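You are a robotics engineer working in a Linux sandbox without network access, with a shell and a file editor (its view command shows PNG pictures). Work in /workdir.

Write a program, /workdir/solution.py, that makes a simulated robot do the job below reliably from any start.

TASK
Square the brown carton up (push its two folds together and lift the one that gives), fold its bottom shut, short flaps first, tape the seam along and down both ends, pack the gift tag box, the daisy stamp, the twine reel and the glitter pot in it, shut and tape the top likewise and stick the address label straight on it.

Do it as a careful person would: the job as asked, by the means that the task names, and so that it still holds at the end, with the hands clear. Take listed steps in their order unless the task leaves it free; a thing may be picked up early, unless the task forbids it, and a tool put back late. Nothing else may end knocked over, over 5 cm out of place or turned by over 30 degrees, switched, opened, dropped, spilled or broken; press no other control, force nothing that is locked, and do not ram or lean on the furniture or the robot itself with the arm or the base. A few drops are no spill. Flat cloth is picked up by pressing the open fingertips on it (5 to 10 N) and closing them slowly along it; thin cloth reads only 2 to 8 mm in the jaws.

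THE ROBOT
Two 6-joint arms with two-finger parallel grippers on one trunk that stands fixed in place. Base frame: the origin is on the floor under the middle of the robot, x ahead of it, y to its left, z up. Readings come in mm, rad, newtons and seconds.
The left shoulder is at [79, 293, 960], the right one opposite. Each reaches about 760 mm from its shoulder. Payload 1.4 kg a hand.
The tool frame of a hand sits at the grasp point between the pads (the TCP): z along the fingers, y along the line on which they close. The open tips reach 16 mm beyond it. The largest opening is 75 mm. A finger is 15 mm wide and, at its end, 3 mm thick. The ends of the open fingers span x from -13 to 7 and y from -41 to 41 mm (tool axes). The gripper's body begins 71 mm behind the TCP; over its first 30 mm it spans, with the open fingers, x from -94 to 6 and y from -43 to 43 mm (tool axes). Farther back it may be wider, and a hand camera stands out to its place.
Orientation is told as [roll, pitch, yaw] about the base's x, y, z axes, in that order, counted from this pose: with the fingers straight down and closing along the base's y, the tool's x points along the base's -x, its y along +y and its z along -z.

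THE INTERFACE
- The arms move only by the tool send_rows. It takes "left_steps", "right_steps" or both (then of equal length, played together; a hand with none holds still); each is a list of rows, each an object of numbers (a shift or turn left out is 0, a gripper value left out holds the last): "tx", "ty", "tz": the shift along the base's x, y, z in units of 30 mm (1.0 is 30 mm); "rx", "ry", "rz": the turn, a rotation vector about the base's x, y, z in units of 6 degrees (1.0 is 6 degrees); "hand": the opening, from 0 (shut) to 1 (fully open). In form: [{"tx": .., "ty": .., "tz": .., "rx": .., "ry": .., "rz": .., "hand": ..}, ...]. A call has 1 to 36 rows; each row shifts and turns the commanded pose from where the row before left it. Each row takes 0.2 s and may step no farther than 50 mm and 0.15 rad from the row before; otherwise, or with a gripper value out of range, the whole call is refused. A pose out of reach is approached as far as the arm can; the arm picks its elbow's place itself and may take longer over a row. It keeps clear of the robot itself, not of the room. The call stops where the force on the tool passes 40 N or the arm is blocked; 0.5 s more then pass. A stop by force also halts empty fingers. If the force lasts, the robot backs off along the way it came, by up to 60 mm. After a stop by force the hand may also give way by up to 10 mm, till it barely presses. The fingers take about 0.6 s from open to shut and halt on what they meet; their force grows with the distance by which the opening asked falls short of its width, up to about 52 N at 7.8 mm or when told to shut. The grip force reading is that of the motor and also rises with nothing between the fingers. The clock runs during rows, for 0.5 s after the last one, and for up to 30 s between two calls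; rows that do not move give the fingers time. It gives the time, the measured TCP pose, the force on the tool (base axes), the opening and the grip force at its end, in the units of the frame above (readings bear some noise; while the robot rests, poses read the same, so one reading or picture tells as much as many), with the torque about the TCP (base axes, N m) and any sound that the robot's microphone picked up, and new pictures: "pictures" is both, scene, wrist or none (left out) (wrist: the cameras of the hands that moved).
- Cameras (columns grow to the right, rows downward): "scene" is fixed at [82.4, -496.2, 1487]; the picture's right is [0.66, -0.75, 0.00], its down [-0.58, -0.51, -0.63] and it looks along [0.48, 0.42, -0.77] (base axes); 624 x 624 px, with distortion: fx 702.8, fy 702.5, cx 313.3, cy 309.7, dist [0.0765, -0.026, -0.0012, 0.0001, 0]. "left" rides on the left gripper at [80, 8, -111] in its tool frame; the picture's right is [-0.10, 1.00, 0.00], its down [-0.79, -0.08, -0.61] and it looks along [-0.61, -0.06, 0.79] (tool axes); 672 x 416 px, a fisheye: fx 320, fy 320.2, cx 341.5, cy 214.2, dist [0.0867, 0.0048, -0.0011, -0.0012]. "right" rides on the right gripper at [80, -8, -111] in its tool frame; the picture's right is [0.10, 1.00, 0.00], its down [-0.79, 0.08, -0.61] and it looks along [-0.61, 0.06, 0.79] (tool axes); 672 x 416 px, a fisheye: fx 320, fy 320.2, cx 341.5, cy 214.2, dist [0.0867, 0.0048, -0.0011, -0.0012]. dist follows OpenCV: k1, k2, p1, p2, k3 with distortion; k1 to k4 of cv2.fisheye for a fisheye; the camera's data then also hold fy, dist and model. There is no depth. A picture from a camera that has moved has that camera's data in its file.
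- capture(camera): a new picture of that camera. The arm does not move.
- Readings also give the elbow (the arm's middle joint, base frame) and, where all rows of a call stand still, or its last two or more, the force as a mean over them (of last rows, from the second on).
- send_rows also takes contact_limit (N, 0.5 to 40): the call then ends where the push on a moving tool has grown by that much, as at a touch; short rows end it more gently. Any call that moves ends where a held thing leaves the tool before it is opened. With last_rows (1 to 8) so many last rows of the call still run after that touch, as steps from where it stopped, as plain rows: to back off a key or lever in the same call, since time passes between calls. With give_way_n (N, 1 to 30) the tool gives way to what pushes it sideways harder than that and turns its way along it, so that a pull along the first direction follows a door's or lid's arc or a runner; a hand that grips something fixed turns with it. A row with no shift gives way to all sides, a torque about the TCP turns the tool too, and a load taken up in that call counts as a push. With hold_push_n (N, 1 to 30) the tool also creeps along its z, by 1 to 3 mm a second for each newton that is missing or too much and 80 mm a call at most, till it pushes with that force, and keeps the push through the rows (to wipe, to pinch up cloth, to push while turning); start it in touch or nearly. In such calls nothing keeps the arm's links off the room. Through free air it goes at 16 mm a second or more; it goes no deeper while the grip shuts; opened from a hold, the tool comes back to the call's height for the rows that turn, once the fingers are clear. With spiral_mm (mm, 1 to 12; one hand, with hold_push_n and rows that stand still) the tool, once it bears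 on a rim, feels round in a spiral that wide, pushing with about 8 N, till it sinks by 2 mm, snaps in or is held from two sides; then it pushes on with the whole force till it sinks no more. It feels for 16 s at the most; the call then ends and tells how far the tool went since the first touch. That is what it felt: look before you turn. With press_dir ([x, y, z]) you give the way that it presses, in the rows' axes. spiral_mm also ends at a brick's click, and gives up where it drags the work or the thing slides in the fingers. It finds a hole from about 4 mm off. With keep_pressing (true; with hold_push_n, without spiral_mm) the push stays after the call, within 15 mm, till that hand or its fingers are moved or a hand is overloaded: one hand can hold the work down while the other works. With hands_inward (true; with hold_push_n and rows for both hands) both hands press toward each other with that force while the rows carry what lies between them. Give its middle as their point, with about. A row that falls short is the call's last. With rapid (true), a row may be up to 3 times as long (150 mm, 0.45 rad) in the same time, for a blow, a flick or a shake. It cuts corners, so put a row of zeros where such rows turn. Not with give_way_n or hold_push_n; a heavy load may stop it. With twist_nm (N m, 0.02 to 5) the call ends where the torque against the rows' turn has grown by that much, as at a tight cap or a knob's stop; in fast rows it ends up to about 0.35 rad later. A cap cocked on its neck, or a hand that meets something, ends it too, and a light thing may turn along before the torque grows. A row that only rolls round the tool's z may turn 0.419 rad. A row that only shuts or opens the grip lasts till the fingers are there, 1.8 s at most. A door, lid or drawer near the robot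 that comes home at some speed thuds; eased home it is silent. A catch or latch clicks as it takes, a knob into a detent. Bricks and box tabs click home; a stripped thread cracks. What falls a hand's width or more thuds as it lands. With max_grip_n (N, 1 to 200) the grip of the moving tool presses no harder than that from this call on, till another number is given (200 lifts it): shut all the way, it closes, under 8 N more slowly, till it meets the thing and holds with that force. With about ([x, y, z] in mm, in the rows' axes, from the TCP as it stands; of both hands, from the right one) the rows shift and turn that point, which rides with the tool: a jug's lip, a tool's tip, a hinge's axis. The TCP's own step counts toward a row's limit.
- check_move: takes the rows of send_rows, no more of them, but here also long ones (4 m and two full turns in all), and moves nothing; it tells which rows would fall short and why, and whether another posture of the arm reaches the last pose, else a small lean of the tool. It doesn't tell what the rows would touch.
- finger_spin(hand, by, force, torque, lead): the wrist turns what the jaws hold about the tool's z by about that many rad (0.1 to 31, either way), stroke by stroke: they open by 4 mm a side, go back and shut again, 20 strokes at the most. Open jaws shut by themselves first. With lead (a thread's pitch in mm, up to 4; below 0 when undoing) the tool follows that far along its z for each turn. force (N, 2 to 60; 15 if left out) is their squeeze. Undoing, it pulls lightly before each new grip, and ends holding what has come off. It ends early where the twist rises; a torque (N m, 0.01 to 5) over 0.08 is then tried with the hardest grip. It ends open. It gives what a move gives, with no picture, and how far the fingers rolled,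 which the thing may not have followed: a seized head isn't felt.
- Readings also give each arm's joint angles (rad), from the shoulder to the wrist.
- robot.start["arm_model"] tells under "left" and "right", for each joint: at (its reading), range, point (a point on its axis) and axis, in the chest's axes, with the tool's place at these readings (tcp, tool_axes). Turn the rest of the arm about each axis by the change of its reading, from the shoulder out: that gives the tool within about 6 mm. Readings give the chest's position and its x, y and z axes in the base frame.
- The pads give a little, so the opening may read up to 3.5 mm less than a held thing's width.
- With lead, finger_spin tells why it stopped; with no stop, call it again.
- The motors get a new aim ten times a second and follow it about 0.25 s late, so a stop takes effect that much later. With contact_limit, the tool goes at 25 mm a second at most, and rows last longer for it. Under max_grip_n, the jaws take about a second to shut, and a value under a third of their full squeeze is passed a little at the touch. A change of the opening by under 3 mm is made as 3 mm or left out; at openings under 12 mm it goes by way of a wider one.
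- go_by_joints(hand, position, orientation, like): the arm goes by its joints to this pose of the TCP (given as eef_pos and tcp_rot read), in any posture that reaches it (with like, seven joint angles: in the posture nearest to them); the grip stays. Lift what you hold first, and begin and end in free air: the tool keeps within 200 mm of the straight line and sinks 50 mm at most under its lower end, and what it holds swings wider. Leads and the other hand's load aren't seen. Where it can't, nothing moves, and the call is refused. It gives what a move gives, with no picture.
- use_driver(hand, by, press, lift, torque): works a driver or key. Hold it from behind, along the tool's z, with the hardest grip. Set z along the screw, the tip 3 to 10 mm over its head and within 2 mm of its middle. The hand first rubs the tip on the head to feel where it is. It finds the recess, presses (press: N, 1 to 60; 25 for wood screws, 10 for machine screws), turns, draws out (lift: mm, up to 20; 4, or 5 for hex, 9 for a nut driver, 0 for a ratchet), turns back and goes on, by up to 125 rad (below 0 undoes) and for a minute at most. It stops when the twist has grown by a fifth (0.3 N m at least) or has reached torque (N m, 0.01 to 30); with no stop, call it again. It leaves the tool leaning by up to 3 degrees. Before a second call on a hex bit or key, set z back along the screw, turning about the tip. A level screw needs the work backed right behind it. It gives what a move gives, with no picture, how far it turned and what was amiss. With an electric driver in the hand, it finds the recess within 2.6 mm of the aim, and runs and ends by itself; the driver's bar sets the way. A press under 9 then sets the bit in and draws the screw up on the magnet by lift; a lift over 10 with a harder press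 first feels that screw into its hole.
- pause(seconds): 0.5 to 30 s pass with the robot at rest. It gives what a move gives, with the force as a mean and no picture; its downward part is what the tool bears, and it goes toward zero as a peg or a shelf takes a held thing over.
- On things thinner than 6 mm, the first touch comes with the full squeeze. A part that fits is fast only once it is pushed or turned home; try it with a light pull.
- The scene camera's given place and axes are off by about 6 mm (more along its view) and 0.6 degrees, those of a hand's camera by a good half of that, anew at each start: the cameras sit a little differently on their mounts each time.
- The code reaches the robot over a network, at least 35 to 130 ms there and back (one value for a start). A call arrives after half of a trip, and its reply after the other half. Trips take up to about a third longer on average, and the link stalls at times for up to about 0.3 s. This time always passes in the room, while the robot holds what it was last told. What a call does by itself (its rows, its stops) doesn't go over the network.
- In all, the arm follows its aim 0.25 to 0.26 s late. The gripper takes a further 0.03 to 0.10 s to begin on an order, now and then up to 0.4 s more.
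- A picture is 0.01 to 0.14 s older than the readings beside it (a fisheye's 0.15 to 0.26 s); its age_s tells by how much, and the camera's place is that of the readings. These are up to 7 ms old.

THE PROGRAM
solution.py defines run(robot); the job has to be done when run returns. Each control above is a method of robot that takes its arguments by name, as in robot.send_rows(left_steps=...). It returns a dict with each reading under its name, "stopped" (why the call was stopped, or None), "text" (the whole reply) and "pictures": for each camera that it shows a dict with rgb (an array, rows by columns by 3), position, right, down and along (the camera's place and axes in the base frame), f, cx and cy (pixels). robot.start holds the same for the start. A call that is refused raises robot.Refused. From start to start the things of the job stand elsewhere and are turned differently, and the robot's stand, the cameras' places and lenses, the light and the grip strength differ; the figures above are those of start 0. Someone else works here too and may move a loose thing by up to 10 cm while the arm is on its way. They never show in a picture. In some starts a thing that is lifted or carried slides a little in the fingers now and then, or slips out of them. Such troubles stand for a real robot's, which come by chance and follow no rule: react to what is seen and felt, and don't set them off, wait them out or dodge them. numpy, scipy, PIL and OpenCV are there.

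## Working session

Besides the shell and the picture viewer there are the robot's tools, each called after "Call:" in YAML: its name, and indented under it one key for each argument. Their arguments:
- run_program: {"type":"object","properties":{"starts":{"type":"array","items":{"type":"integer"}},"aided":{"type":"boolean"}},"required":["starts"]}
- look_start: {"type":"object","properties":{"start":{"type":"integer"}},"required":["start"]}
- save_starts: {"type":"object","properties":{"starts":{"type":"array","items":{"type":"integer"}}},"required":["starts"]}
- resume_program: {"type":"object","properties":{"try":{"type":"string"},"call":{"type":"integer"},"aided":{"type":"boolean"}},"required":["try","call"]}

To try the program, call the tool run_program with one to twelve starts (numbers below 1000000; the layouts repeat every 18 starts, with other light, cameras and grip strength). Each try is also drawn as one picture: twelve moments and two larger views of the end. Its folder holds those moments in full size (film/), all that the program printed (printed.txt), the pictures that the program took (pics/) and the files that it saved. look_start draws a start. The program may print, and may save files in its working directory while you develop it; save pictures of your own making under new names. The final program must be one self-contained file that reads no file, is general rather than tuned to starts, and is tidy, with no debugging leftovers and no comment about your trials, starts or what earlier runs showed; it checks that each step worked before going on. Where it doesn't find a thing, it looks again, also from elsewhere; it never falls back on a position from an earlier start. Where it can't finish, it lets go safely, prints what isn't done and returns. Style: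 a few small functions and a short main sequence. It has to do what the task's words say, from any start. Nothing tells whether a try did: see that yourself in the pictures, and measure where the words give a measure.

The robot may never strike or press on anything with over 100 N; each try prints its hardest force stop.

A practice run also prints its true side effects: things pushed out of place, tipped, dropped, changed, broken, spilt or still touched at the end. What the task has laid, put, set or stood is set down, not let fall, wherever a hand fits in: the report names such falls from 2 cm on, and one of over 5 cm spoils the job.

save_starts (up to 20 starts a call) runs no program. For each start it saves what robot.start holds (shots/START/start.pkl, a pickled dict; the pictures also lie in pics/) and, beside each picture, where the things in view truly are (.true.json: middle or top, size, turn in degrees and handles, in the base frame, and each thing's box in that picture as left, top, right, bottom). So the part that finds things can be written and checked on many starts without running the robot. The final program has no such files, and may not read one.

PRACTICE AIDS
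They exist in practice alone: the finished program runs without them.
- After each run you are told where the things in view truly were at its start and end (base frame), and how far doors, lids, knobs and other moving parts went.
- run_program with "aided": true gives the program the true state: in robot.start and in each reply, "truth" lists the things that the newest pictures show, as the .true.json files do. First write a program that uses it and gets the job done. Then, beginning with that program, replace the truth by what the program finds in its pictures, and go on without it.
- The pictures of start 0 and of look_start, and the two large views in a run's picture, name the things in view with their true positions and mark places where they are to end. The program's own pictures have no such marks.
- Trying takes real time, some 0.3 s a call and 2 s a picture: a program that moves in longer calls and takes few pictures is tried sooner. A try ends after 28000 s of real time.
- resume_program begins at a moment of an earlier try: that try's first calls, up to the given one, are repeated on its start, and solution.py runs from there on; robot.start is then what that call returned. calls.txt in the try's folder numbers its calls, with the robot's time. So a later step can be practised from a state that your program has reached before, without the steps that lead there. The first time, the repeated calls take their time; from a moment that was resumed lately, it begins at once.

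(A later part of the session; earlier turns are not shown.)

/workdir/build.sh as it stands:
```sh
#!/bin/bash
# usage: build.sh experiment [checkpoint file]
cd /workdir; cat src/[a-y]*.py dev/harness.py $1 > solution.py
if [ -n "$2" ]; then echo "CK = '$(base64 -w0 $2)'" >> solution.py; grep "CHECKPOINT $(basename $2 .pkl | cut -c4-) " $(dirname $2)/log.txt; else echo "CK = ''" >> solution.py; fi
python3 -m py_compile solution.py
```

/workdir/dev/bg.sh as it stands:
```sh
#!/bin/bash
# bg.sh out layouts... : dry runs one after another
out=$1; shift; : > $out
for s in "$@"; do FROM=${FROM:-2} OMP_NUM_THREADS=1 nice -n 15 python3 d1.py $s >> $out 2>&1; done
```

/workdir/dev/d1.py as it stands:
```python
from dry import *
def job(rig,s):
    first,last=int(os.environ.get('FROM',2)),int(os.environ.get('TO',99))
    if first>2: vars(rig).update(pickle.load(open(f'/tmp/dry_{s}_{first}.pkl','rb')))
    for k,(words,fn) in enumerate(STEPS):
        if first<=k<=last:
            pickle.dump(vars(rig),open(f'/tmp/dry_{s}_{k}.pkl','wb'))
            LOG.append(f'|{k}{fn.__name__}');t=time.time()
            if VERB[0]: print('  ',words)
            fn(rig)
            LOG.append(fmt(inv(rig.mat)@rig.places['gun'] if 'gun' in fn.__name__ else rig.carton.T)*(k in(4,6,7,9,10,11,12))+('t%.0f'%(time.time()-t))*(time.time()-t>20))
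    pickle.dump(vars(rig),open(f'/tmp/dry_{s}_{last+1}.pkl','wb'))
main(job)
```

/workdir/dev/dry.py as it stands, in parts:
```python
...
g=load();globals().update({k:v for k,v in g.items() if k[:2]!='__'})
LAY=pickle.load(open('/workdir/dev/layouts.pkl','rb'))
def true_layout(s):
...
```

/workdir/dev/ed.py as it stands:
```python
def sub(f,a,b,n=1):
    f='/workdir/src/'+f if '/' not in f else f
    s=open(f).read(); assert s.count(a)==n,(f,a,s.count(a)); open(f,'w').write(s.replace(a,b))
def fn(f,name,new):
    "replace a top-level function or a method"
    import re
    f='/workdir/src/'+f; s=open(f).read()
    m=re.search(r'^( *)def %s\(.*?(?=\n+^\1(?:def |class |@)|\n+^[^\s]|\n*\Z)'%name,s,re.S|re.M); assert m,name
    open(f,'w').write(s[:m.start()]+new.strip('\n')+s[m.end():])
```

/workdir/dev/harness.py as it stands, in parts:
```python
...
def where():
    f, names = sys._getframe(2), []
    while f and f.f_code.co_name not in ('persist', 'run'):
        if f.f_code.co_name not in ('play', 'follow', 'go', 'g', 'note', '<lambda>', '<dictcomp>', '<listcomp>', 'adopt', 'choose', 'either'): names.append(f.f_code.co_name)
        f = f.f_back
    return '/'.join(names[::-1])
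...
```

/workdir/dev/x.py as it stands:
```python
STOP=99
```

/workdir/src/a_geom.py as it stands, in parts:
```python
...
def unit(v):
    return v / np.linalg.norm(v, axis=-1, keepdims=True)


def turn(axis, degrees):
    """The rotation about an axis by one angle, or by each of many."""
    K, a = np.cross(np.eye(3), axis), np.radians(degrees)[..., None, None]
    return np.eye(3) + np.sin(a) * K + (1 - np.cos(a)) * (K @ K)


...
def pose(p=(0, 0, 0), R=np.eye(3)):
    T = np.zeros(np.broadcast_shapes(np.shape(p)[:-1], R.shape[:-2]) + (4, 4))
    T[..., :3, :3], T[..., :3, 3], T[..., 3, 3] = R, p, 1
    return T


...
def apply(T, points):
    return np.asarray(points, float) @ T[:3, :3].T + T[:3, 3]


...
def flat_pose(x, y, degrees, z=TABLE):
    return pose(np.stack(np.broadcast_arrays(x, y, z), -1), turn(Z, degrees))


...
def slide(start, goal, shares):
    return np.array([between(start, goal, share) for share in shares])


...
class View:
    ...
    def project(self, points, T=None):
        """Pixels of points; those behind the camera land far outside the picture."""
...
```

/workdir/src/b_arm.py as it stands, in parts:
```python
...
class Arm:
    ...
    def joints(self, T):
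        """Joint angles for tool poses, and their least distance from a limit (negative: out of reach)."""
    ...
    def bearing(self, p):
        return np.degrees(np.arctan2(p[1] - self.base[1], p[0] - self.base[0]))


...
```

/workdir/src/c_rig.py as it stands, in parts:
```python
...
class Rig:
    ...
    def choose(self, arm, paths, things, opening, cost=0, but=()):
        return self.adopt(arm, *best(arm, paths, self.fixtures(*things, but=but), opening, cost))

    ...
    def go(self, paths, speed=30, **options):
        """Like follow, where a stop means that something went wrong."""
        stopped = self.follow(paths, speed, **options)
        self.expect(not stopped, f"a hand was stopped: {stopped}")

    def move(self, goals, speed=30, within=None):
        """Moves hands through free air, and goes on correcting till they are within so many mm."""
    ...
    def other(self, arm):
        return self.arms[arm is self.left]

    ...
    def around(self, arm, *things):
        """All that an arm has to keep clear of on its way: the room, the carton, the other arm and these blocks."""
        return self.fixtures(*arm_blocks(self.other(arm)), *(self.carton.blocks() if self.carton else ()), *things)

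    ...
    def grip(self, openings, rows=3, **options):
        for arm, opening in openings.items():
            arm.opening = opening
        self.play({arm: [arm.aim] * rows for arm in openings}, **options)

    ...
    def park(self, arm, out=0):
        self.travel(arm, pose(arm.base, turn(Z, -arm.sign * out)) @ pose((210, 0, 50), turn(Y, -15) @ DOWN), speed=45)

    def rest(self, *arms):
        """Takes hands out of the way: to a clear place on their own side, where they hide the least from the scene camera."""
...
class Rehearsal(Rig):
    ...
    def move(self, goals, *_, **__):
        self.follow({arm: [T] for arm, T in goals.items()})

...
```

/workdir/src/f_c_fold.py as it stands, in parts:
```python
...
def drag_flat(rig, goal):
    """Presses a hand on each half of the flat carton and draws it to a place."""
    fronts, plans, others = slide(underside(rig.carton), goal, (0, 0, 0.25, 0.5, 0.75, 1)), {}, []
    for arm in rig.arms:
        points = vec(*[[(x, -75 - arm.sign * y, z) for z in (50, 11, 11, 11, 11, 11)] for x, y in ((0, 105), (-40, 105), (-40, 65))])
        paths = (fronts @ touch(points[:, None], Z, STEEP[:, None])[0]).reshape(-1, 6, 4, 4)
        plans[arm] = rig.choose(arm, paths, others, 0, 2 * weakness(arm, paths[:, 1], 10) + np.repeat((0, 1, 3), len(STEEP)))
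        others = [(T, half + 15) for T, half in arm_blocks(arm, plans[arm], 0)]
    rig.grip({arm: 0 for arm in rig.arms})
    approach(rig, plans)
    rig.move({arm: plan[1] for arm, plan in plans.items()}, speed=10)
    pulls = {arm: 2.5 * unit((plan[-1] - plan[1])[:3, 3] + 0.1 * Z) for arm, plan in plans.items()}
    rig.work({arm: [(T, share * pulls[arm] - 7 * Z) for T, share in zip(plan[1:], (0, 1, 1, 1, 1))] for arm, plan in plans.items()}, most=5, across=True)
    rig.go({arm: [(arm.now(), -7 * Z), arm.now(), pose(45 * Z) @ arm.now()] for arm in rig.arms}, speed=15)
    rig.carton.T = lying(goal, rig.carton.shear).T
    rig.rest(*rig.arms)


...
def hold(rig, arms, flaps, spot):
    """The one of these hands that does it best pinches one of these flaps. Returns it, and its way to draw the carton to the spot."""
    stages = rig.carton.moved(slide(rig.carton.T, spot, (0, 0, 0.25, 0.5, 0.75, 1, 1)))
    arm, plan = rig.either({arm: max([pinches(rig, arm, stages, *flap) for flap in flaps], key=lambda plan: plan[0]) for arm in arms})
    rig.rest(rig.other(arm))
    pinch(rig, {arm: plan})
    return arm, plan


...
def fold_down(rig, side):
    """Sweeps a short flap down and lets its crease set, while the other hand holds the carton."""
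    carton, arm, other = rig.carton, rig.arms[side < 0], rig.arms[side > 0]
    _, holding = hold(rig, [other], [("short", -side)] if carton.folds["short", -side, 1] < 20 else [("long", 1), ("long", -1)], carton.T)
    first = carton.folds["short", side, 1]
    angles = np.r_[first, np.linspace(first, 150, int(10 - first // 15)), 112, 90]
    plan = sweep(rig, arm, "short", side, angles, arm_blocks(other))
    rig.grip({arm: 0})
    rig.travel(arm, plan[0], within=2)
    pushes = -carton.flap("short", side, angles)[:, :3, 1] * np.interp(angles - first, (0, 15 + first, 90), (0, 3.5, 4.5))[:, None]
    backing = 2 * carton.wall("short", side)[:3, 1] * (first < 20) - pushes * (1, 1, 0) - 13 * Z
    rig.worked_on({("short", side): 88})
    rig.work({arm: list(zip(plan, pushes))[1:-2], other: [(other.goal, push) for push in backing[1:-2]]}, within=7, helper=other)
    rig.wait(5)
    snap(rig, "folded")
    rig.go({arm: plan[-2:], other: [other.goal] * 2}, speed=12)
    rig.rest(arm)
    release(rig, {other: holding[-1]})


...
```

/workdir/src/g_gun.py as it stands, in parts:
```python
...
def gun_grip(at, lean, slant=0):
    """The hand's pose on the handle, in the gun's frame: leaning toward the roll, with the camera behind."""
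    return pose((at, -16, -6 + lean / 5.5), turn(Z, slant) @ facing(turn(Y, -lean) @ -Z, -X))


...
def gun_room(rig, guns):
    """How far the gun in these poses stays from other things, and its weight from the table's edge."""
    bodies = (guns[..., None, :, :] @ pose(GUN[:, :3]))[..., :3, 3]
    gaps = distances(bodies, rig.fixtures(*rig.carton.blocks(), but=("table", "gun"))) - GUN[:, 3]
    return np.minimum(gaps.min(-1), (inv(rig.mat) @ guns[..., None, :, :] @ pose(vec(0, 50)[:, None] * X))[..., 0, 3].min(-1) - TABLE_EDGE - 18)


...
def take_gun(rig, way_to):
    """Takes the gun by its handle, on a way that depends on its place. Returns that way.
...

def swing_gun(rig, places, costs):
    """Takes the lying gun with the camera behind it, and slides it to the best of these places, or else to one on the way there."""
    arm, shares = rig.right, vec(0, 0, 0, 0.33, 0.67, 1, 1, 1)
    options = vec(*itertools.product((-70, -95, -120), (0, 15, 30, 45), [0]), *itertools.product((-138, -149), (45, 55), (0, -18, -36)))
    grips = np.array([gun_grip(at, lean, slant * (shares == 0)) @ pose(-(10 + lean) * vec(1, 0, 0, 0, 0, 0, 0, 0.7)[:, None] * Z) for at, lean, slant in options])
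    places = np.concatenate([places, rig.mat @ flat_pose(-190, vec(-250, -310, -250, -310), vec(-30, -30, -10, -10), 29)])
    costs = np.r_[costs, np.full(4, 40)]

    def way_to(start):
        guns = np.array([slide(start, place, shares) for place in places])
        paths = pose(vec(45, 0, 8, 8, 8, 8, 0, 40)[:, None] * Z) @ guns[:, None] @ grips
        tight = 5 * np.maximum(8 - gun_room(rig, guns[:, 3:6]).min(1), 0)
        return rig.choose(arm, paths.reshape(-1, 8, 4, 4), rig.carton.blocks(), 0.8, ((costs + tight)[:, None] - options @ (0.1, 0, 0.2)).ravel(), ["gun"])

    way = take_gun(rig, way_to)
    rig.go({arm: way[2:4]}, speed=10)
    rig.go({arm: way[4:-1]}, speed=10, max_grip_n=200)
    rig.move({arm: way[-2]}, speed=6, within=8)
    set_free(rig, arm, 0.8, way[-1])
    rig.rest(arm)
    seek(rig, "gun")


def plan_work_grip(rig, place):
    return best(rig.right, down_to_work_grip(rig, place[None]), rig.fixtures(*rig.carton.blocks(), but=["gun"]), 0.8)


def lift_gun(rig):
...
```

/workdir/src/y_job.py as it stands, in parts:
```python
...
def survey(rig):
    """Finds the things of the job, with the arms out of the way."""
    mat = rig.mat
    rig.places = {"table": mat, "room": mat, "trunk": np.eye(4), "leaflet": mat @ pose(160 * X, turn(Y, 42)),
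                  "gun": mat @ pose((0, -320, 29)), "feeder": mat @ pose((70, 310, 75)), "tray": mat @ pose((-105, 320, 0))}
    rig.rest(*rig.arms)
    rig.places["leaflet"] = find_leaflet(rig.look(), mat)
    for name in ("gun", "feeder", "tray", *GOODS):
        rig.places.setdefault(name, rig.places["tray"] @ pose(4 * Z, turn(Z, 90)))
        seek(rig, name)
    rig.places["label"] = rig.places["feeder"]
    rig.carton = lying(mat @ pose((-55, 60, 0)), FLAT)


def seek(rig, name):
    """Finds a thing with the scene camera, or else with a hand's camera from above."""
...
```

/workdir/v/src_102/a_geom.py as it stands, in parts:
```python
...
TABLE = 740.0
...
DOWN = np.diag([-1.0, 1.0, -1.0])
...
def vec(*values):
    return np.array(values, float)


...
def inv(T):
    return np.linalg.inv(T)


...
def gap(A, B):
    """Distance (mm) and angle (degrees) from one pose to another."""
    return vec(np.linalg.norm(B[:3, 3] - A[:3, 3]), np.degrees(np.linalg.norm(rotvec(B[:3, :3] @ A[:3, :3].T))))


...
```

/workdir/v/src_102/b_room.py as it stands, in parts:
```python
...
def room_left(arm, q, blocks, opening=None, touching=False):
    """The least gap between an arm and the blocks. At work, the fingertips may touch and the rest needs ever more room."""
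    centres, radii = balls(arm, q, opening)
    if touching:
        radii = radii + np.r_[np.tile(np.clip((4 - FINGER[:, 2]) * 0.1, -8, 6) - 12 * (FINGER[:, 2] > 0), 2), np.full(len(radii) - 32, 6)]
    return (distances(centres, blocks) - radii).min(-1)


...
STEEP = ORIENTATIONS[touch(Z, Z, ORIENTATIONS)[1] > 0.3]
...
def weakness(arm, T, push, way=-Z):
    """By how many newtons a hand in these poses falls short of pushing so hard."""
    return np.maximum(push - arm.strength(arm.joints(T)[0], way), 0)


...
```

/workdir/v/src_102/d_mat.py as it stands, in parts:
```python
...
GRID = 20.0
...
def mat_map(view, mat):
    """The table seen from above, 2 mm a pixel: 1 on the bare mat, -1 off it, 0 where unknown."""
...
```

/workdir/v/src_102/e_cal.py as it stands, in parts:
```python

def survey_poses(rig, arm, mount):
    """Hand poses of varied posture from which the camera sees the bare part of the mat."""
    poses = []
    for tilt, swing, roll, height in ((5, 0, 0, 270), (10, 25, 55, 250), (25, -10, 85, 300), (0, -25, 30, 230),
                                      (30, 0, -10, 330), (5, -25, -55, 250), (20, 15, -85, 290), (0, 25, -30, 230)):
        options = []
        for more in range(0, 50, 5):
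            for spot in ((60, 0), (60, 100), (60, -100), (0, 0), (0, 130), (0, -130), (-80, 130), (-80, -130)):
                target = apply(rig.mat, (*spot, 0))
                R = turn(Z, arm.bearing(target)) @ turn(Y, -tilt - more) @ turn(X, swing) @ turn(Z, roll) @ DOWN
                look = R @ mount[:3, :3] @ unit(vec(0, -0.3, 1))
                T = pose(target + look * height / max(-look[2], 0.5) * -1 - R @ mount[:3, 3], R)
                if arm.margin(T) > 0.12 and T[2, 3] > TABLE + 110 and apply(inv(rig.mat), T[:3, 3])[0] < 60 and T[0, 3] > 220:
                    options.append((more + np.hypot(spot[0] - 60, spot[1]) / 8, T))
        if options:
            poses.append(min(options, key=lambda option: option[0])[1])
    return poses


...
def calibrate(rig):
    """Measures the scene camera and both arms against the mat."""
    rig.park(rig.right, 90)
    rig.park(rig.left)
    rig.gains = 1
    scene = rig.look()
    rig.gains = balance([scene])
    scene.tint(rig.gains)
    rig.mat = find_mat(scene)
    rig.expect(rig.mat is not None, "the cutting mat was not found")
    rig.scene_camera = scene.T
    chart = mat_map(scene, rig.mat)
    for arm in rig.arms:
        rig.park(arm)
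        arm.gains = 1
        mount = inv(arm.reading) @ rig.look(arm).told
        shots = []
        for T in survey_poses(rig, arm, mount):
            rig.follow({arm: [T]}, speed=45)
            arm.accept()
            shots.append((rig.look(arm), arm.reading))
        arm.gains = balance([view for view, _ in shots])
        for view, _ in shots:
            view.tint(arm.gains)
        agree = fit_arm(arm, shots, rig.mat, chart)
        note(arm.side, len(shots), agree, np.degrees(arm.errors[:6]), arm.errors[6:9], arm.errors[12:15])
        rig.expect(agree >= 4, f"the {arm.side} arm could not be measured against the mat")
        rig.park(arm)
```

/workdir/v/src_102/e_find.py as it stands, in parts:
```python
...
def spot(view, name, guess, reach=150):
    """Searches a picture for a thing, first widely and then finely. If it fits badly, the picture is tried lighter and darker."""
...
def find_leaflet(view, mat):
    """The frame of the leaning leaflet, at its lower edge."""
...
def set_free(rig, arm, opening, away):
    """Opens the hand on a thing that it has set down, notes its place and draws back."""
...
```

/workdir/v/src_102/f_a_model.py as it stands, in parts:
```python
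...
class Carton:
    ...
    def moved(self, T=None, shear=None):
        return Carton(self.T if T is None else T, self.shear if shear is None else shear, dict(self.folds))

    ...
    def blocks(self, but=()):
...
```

View /workdir/v/a.png

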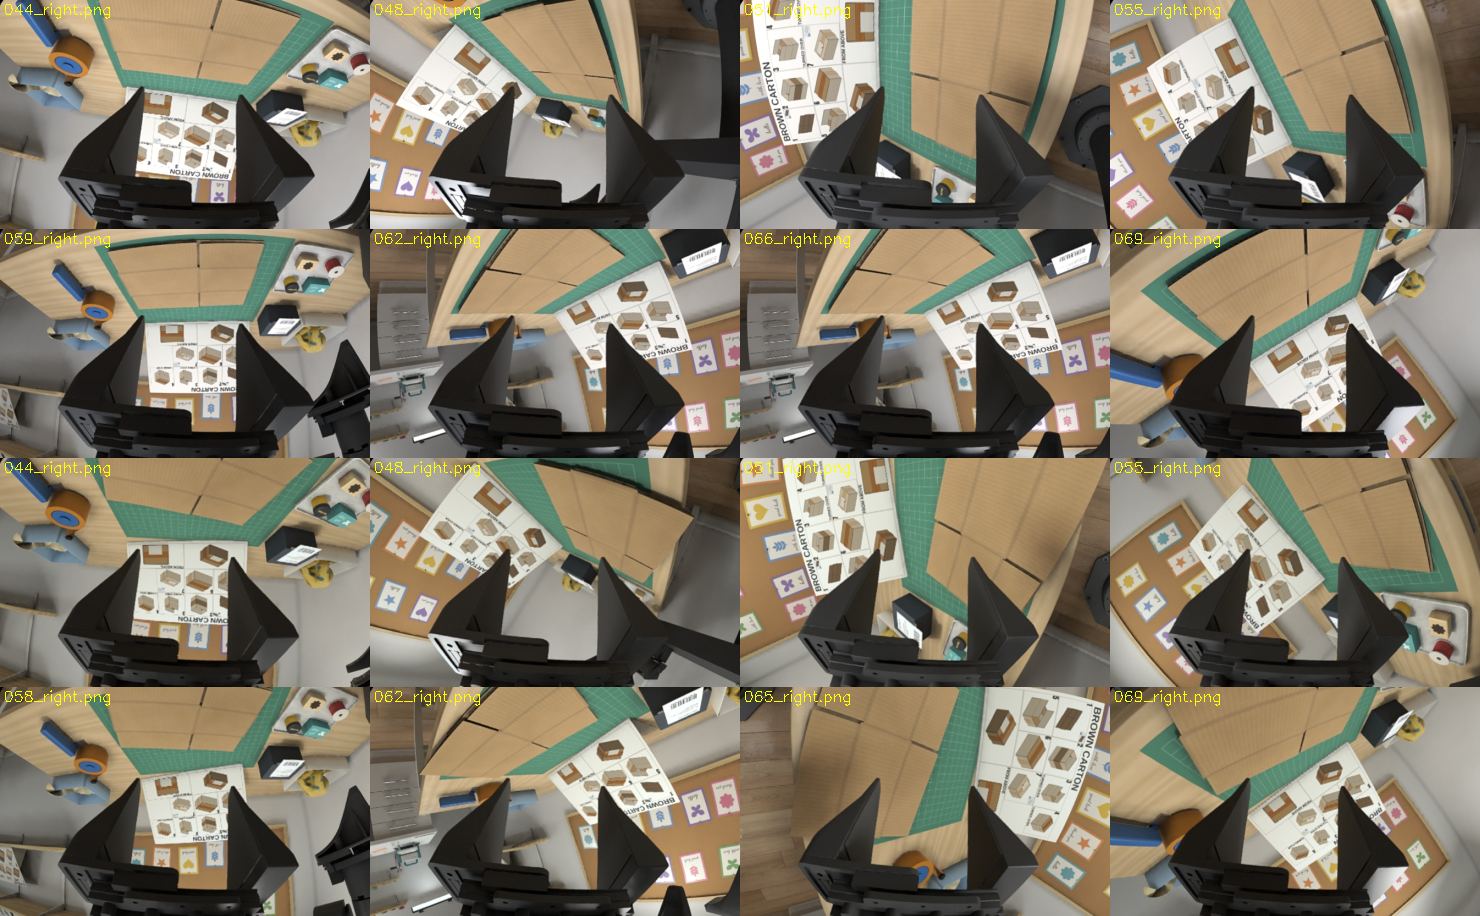

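```bash
cd /workdir; python3 - <<'E'
import sys;sys.path.insert(0,'/workdir/dev')
from ed import *
fn('e_cal.py','survey_poses','''def survey_poses(rig, arm, view, chart):
    """Hand poses of varied posture from which the camera sees many cells of the bare mat."""
    mount, room, poses = inv(arm.reading) @ view.told, rig.around(arm), []
    rows, cols = np.nonzero(cv2.erode(chart, np.ones((7, 7)))[::10, ::10] > 0)
    bare = apply(rig.mat, np.column_stack([GRID * cols - 500, GRID * rows - 500, 0 * rows]))
    for tilt, swing, roll, height in ((5, 0, 0, 270), (10, 25, 55, 250), (25, -10, 85, 300), (0, -25, 30, 230),
                                      (30, 0, -10, 330), (5, -25, -55, 250), (20, 15, -85, 290), (0, 25, -30, 230)):
        options = []
        for more, x, y in itertools.product(range(0, 50, 7), (-80, 0, 60, 120), range(-180, 181, 90)):
            target = apply(rig.mat, (x, y, 0))
            R = turn(Z, arm.bearing(target)) @ turn(Y, -tilt - more) @ turn(X, swing) @ turn(Z, roll) @ DOWN
            look = R @ mount[:3, :3] @ unit(vec(0, -0.3, 1))
            T = pose(target - look * height / max(-look[2], 0.5) - R @ mount[:3, 3], R)
            q, margin = arm.joints(T)
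            if margin > 0.12 and T[2, 3] > TABLE + 110 and apply(inv(rig.mat), T[:3, 3])[0] < 60 and T[0, 3] > 220 and room_left(arm, q, room) > 40:
                rays = apply(T, mount[:3, 3]) - bare
                sharp = view.focal[0] * GRID * rays[:, 2] / (rays**2).sum(1) > 10
                shown = (np.abs(view.project(bare, T @ mount) - (336, 110)) < (320, 100)).all(1)
                options.append((min((sharp & shown).sum(), 90) * (1 - more / 100) - abs(y) / 200, T))
        poses += [max(options, key=lambda option: option[0])[1]] if options else []
    return poses
''')
sub('e_cal.py','''    rig.park(rig.right, 90)
    rig.park(rig.left)
    rig.gains = 1
''','''    rig.park(rig.right, 90)
    rig.park(rig.left)
    rig.gains = 1
''')
sub('e_cal.py','''    chart = mat_map(scene, rig.mat)
''','''    rig.places = {"table": rig.mat, "room": rig.mat, "trunk": np.eye(4), "leaflet": find_leaflet(scene, rig.mat)}
    chart = mat_map(scene, rig.mat)
''')
sub('e_cal.py','''        arm.gains = 1
        mount = inv(arm.reading) @ rig.look(arm).told
        shots = []
        for T in survey_poses(rig, arm, mount):
''','''        arm.gains, shots = 1, []
        for T in survey_poses(rig, arm, rig.look(arm), chart):
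''')
sub('e_cal.py','''agree >= 4, f"the {arm.side} arm could not be measured against the mat")
        rig.park(arm)''','''agree >= 5, f"the {arm.side} arm could not be measured against the mat")
        rig.rest(arm)''')
sub('y_job.py','''    rig.places = {"table": mat, "room": mat, "trunk": np.eye(4), "leaflet": mat @ pose(160 * X, turn(Y, 42)),
                  "gun": mat @ pose((0, -320, 29)), "feeder": mat @ pose((70, 310, 75)), "tray": mat @ pose((-105, 320, 0))}
    rig.rest(*rig.arms)
''','''    rig.places.update(gun=mat @ pose((0, -320, 29)), feeder=mat @ pose((70, 310, 75)), tray=mat @ pose((-105, 320, 0)))
    rig.rest(*rig.arms)
''')
# dragging
sub('f_c_fold.py','''for x, y in ((0, 105), (-40, 105), (-40, 65))])''','''for x, y in ((0, 105), (-40, 105), (-40, 65), (-40, 140))])''')
sub('f_c_fold.py','''        plans[arm] = rig.choose(arm, paths, others, 0, 2 * weakness(arm, paths[:, 1], 10) + np.repeat((0, 1, 3), len(STEEP)))
''','''        slants = np.maximum(paths[:, 1, 2, 2] + 0.7, 0)  # The flanks of the fingers are smooth: only their ends hold.
        plans[arm] = rig.choose(arm, paths, others, 0, 2 * weakness(arm, paths[:, 1], 10) + 60 * slants + np.repeat((0, 1, 3, 2), len(STEEP)))
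''')
# squaring while the first flap goes down
sub('f_c_fold.py','''    """The one of these hands that does it best pinches one of these flaps. Returns it, and its way to draw the carton to the spot."""
    stages = rig.carton.moved(slide(rig.carton.T, spot, (0, 0, 0.25, 0.5, 0.75, 1, 1)))
''','''    """The one of these hands that does it best pinches one of these flaps. Returns it, and its way to draw the carton square and to the spot."""
    stages = rig.carton.moved(slide(rig.carton.T, spot, (0, 0, 0.25, 0.5, 0.75, 1, 1)), rig.carton.shear * vec(1, 1, 0.5, 0, -0.2, -0.2, -0.2))
''')
sub('f_c_fold.py','''    first = carton.folds["short", side, 1]
    angles = np.r_[first, np.linspace(first, 150''','''    first, carton.shear = carton.folds["short", side, 1], 0.0
    angles = np.r_[first, np.linspace(first, 150''')
sub('f_c_fold.py','''other: [(other.goal, push) for push in backing[1:-2]]}''','''other: [(holding[min(k + 2, 5)], push) for k, push in enumerate(backing[1:-2])]}''')
# the gun, taken by the end of its handle
fn('g_gun.py','swing_gun','''def swing_gun(rig, places, costs):
    """Takes the lying gun with the camera behind it, and slides it to the best of these places, or else to one on the way there.
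    Held by the very end of its handle, it can neither be raised nor turned far."""
    arm, shares = rig.right, vec(0, 0, 0, 0.33, 0.67, 1, 1, 1)
    options = vec(*itertools.product((-70, -95, -120), (0, 15, 30, 45), [0]), *itertools.product((-138, -147), (45, 55, 60), (0, -12, -24, -36)))
    by_end = options[:, 0] < -125
    grips = np.array([gun_grip(at, lean, slant * (shares == 0)) @ pose(-(10 + lean) * vec(1, 0, 0, 0, 0, 0, 0, 0.7)[:, None] * Z) for at, lean, slant in options])
    lifts = pose(np.where(by_end[:, None], vec(45, -3, -3, -3, -3, -3, -3, 40), vec(45, 0, 8, 8, 8, 8, 0, 40))[..., None] * Z)
    places = np.concatenate([places, rig.mat @ flat_pose(*vec(*itertools.product((-130, -190), (-250, -310), (-30, -10))).T, 29)])
    costs = np.r_[costs, np.full(8, 40)]

    def way_to(start):
        guns = np.array([slide(start, place, shares) for place in places])
        tight = 5 * np.maximum(8 - gun_room(rig, guns[:, 3:6]).min(1), 0)
        moves = vec(*[gap(start, place) for place in places])
        totals = (costs + tight + 100 * (costs == 40) * (moves[:, 0] < 60))[:, None] + 80 * (moves[:, 1:] > 45) * by_end - options @ (0.1, 0, 0.2)
        return rig.choose(arm, (lifts @ guns[:, None] @ grips).reshape(-1, 8, 4, 4), rig.carton.blocks(), 0.8, totals.ravel(), ["gun"])

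    way = take_gun(rig, way_to)
    arm.weight *= arm.grip[0, 3] > -125
    rig.go({arm: way[2:4]}, speed=10)
    rig.go({arm: way[4:-1]}, speed=10, max_grip_n=200)
    rig.move({arm: way[-2]}, speed=6, within=8)
    set_free(rig, arm, 0.8, way[-1])
    rig.rest(arm)
    seek(rig, "gun")
''')
E
cat /tmp/o1.txt /tmp/o2.txt | tail -n +1 | cut -c1-800 | grep -v "^[12] "
```

```text
10 |2erect <1:0.2> l9 r9 <0:0.2> r3 l0 S22/22,-0.14,-0.31 r0  |3stand <0:2.7> r3  |4square_up <0:4.9> l5 r6 (400,-76,13) |5fold_shorts <0:0.6> r1 r9 l3 r1 l12 r3  |6fold_longs <0:4.7> l11 r9 l6 l7 l7 r7 (400,-116,55) |7tape_end r5 l7 r10 r10 r10 r9 l5 r8 r6 r7 r7 r7 r9 (400,-116,55) |8turn_over <0:2.0> r2 l5 l5  |9pack_goods <4:1.0> r10 r10 r4 l5 l6 r7 r3 r5 r6 r8 r1 r3 r1 r7 (430,-216,1)t38 |10fold_shorts <0:3.3> r10 r10 l3 l12 r4 (400,-76,13) |11fold_longs <4:1.4> l11 l1 l5 l4 r7 (410,-146,39)t57 |12tape_end r5 l7 r9 r9 r10 r8 l5 r7 r3 r6 r6 r6 r6 (410,-146,39) |13stick_label l7 l5 r7 r7  |14return_gun r9  cpu144
12 |2erect <3:0.2> l10 r9 <0:0.2> r5 l0 S28/29,-0.30,-0.17 r2  |3stand <0:3.7> r4  |4square_up <0:4.8> l5 r6 (398,-78,13) |5fold_shorts <0:0.6> r1 r9 l3 r1 l12 r3  |6fold_longs <0:4.2> l11 r9 l8 l7 l6 r7 (458,-118,52) |7tape_end r4 l6 r10 r10 r11 r10 l4 r10 r9 r9 r9 r9 r10 (458,-118,52) |8turn_over <0:2.9> r3 l5 l5  |9pack_goods <4:1.0> r10 r10 r4 l7 l7 r7 r3 l6 l6 r7 r1 l8 l8 r8 r1 l8 l8 r8 (427,-198,4)t54 |10fold_shorts <0:3.3> r10 r10 l3 l12 r4 (398,-78,13) |11fold_longs <0:1.4> l11 l2 l6 l6 r7 (458,-118,52) |12tape_end r4 l6 r9 r9 r11 r8 l4 r7 r1 r6 r6 r6 r7 (458,-118,52) |13stick_label l8 l5 r8 r7  |14return_gun r9  cpu132
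```

```bash
cd /workdir/dev; pkill -f bg.sh; pkill -f d1.py; (./bg.sh /tmp/o1.txt 5 14 &) ; (./bg.sh /tmp/o2.txt 13 4 &); cd ..; echo "STOP=1" > dev/x.py; ./build.sh dev/x.py; echo ok
```

```text
ok
```

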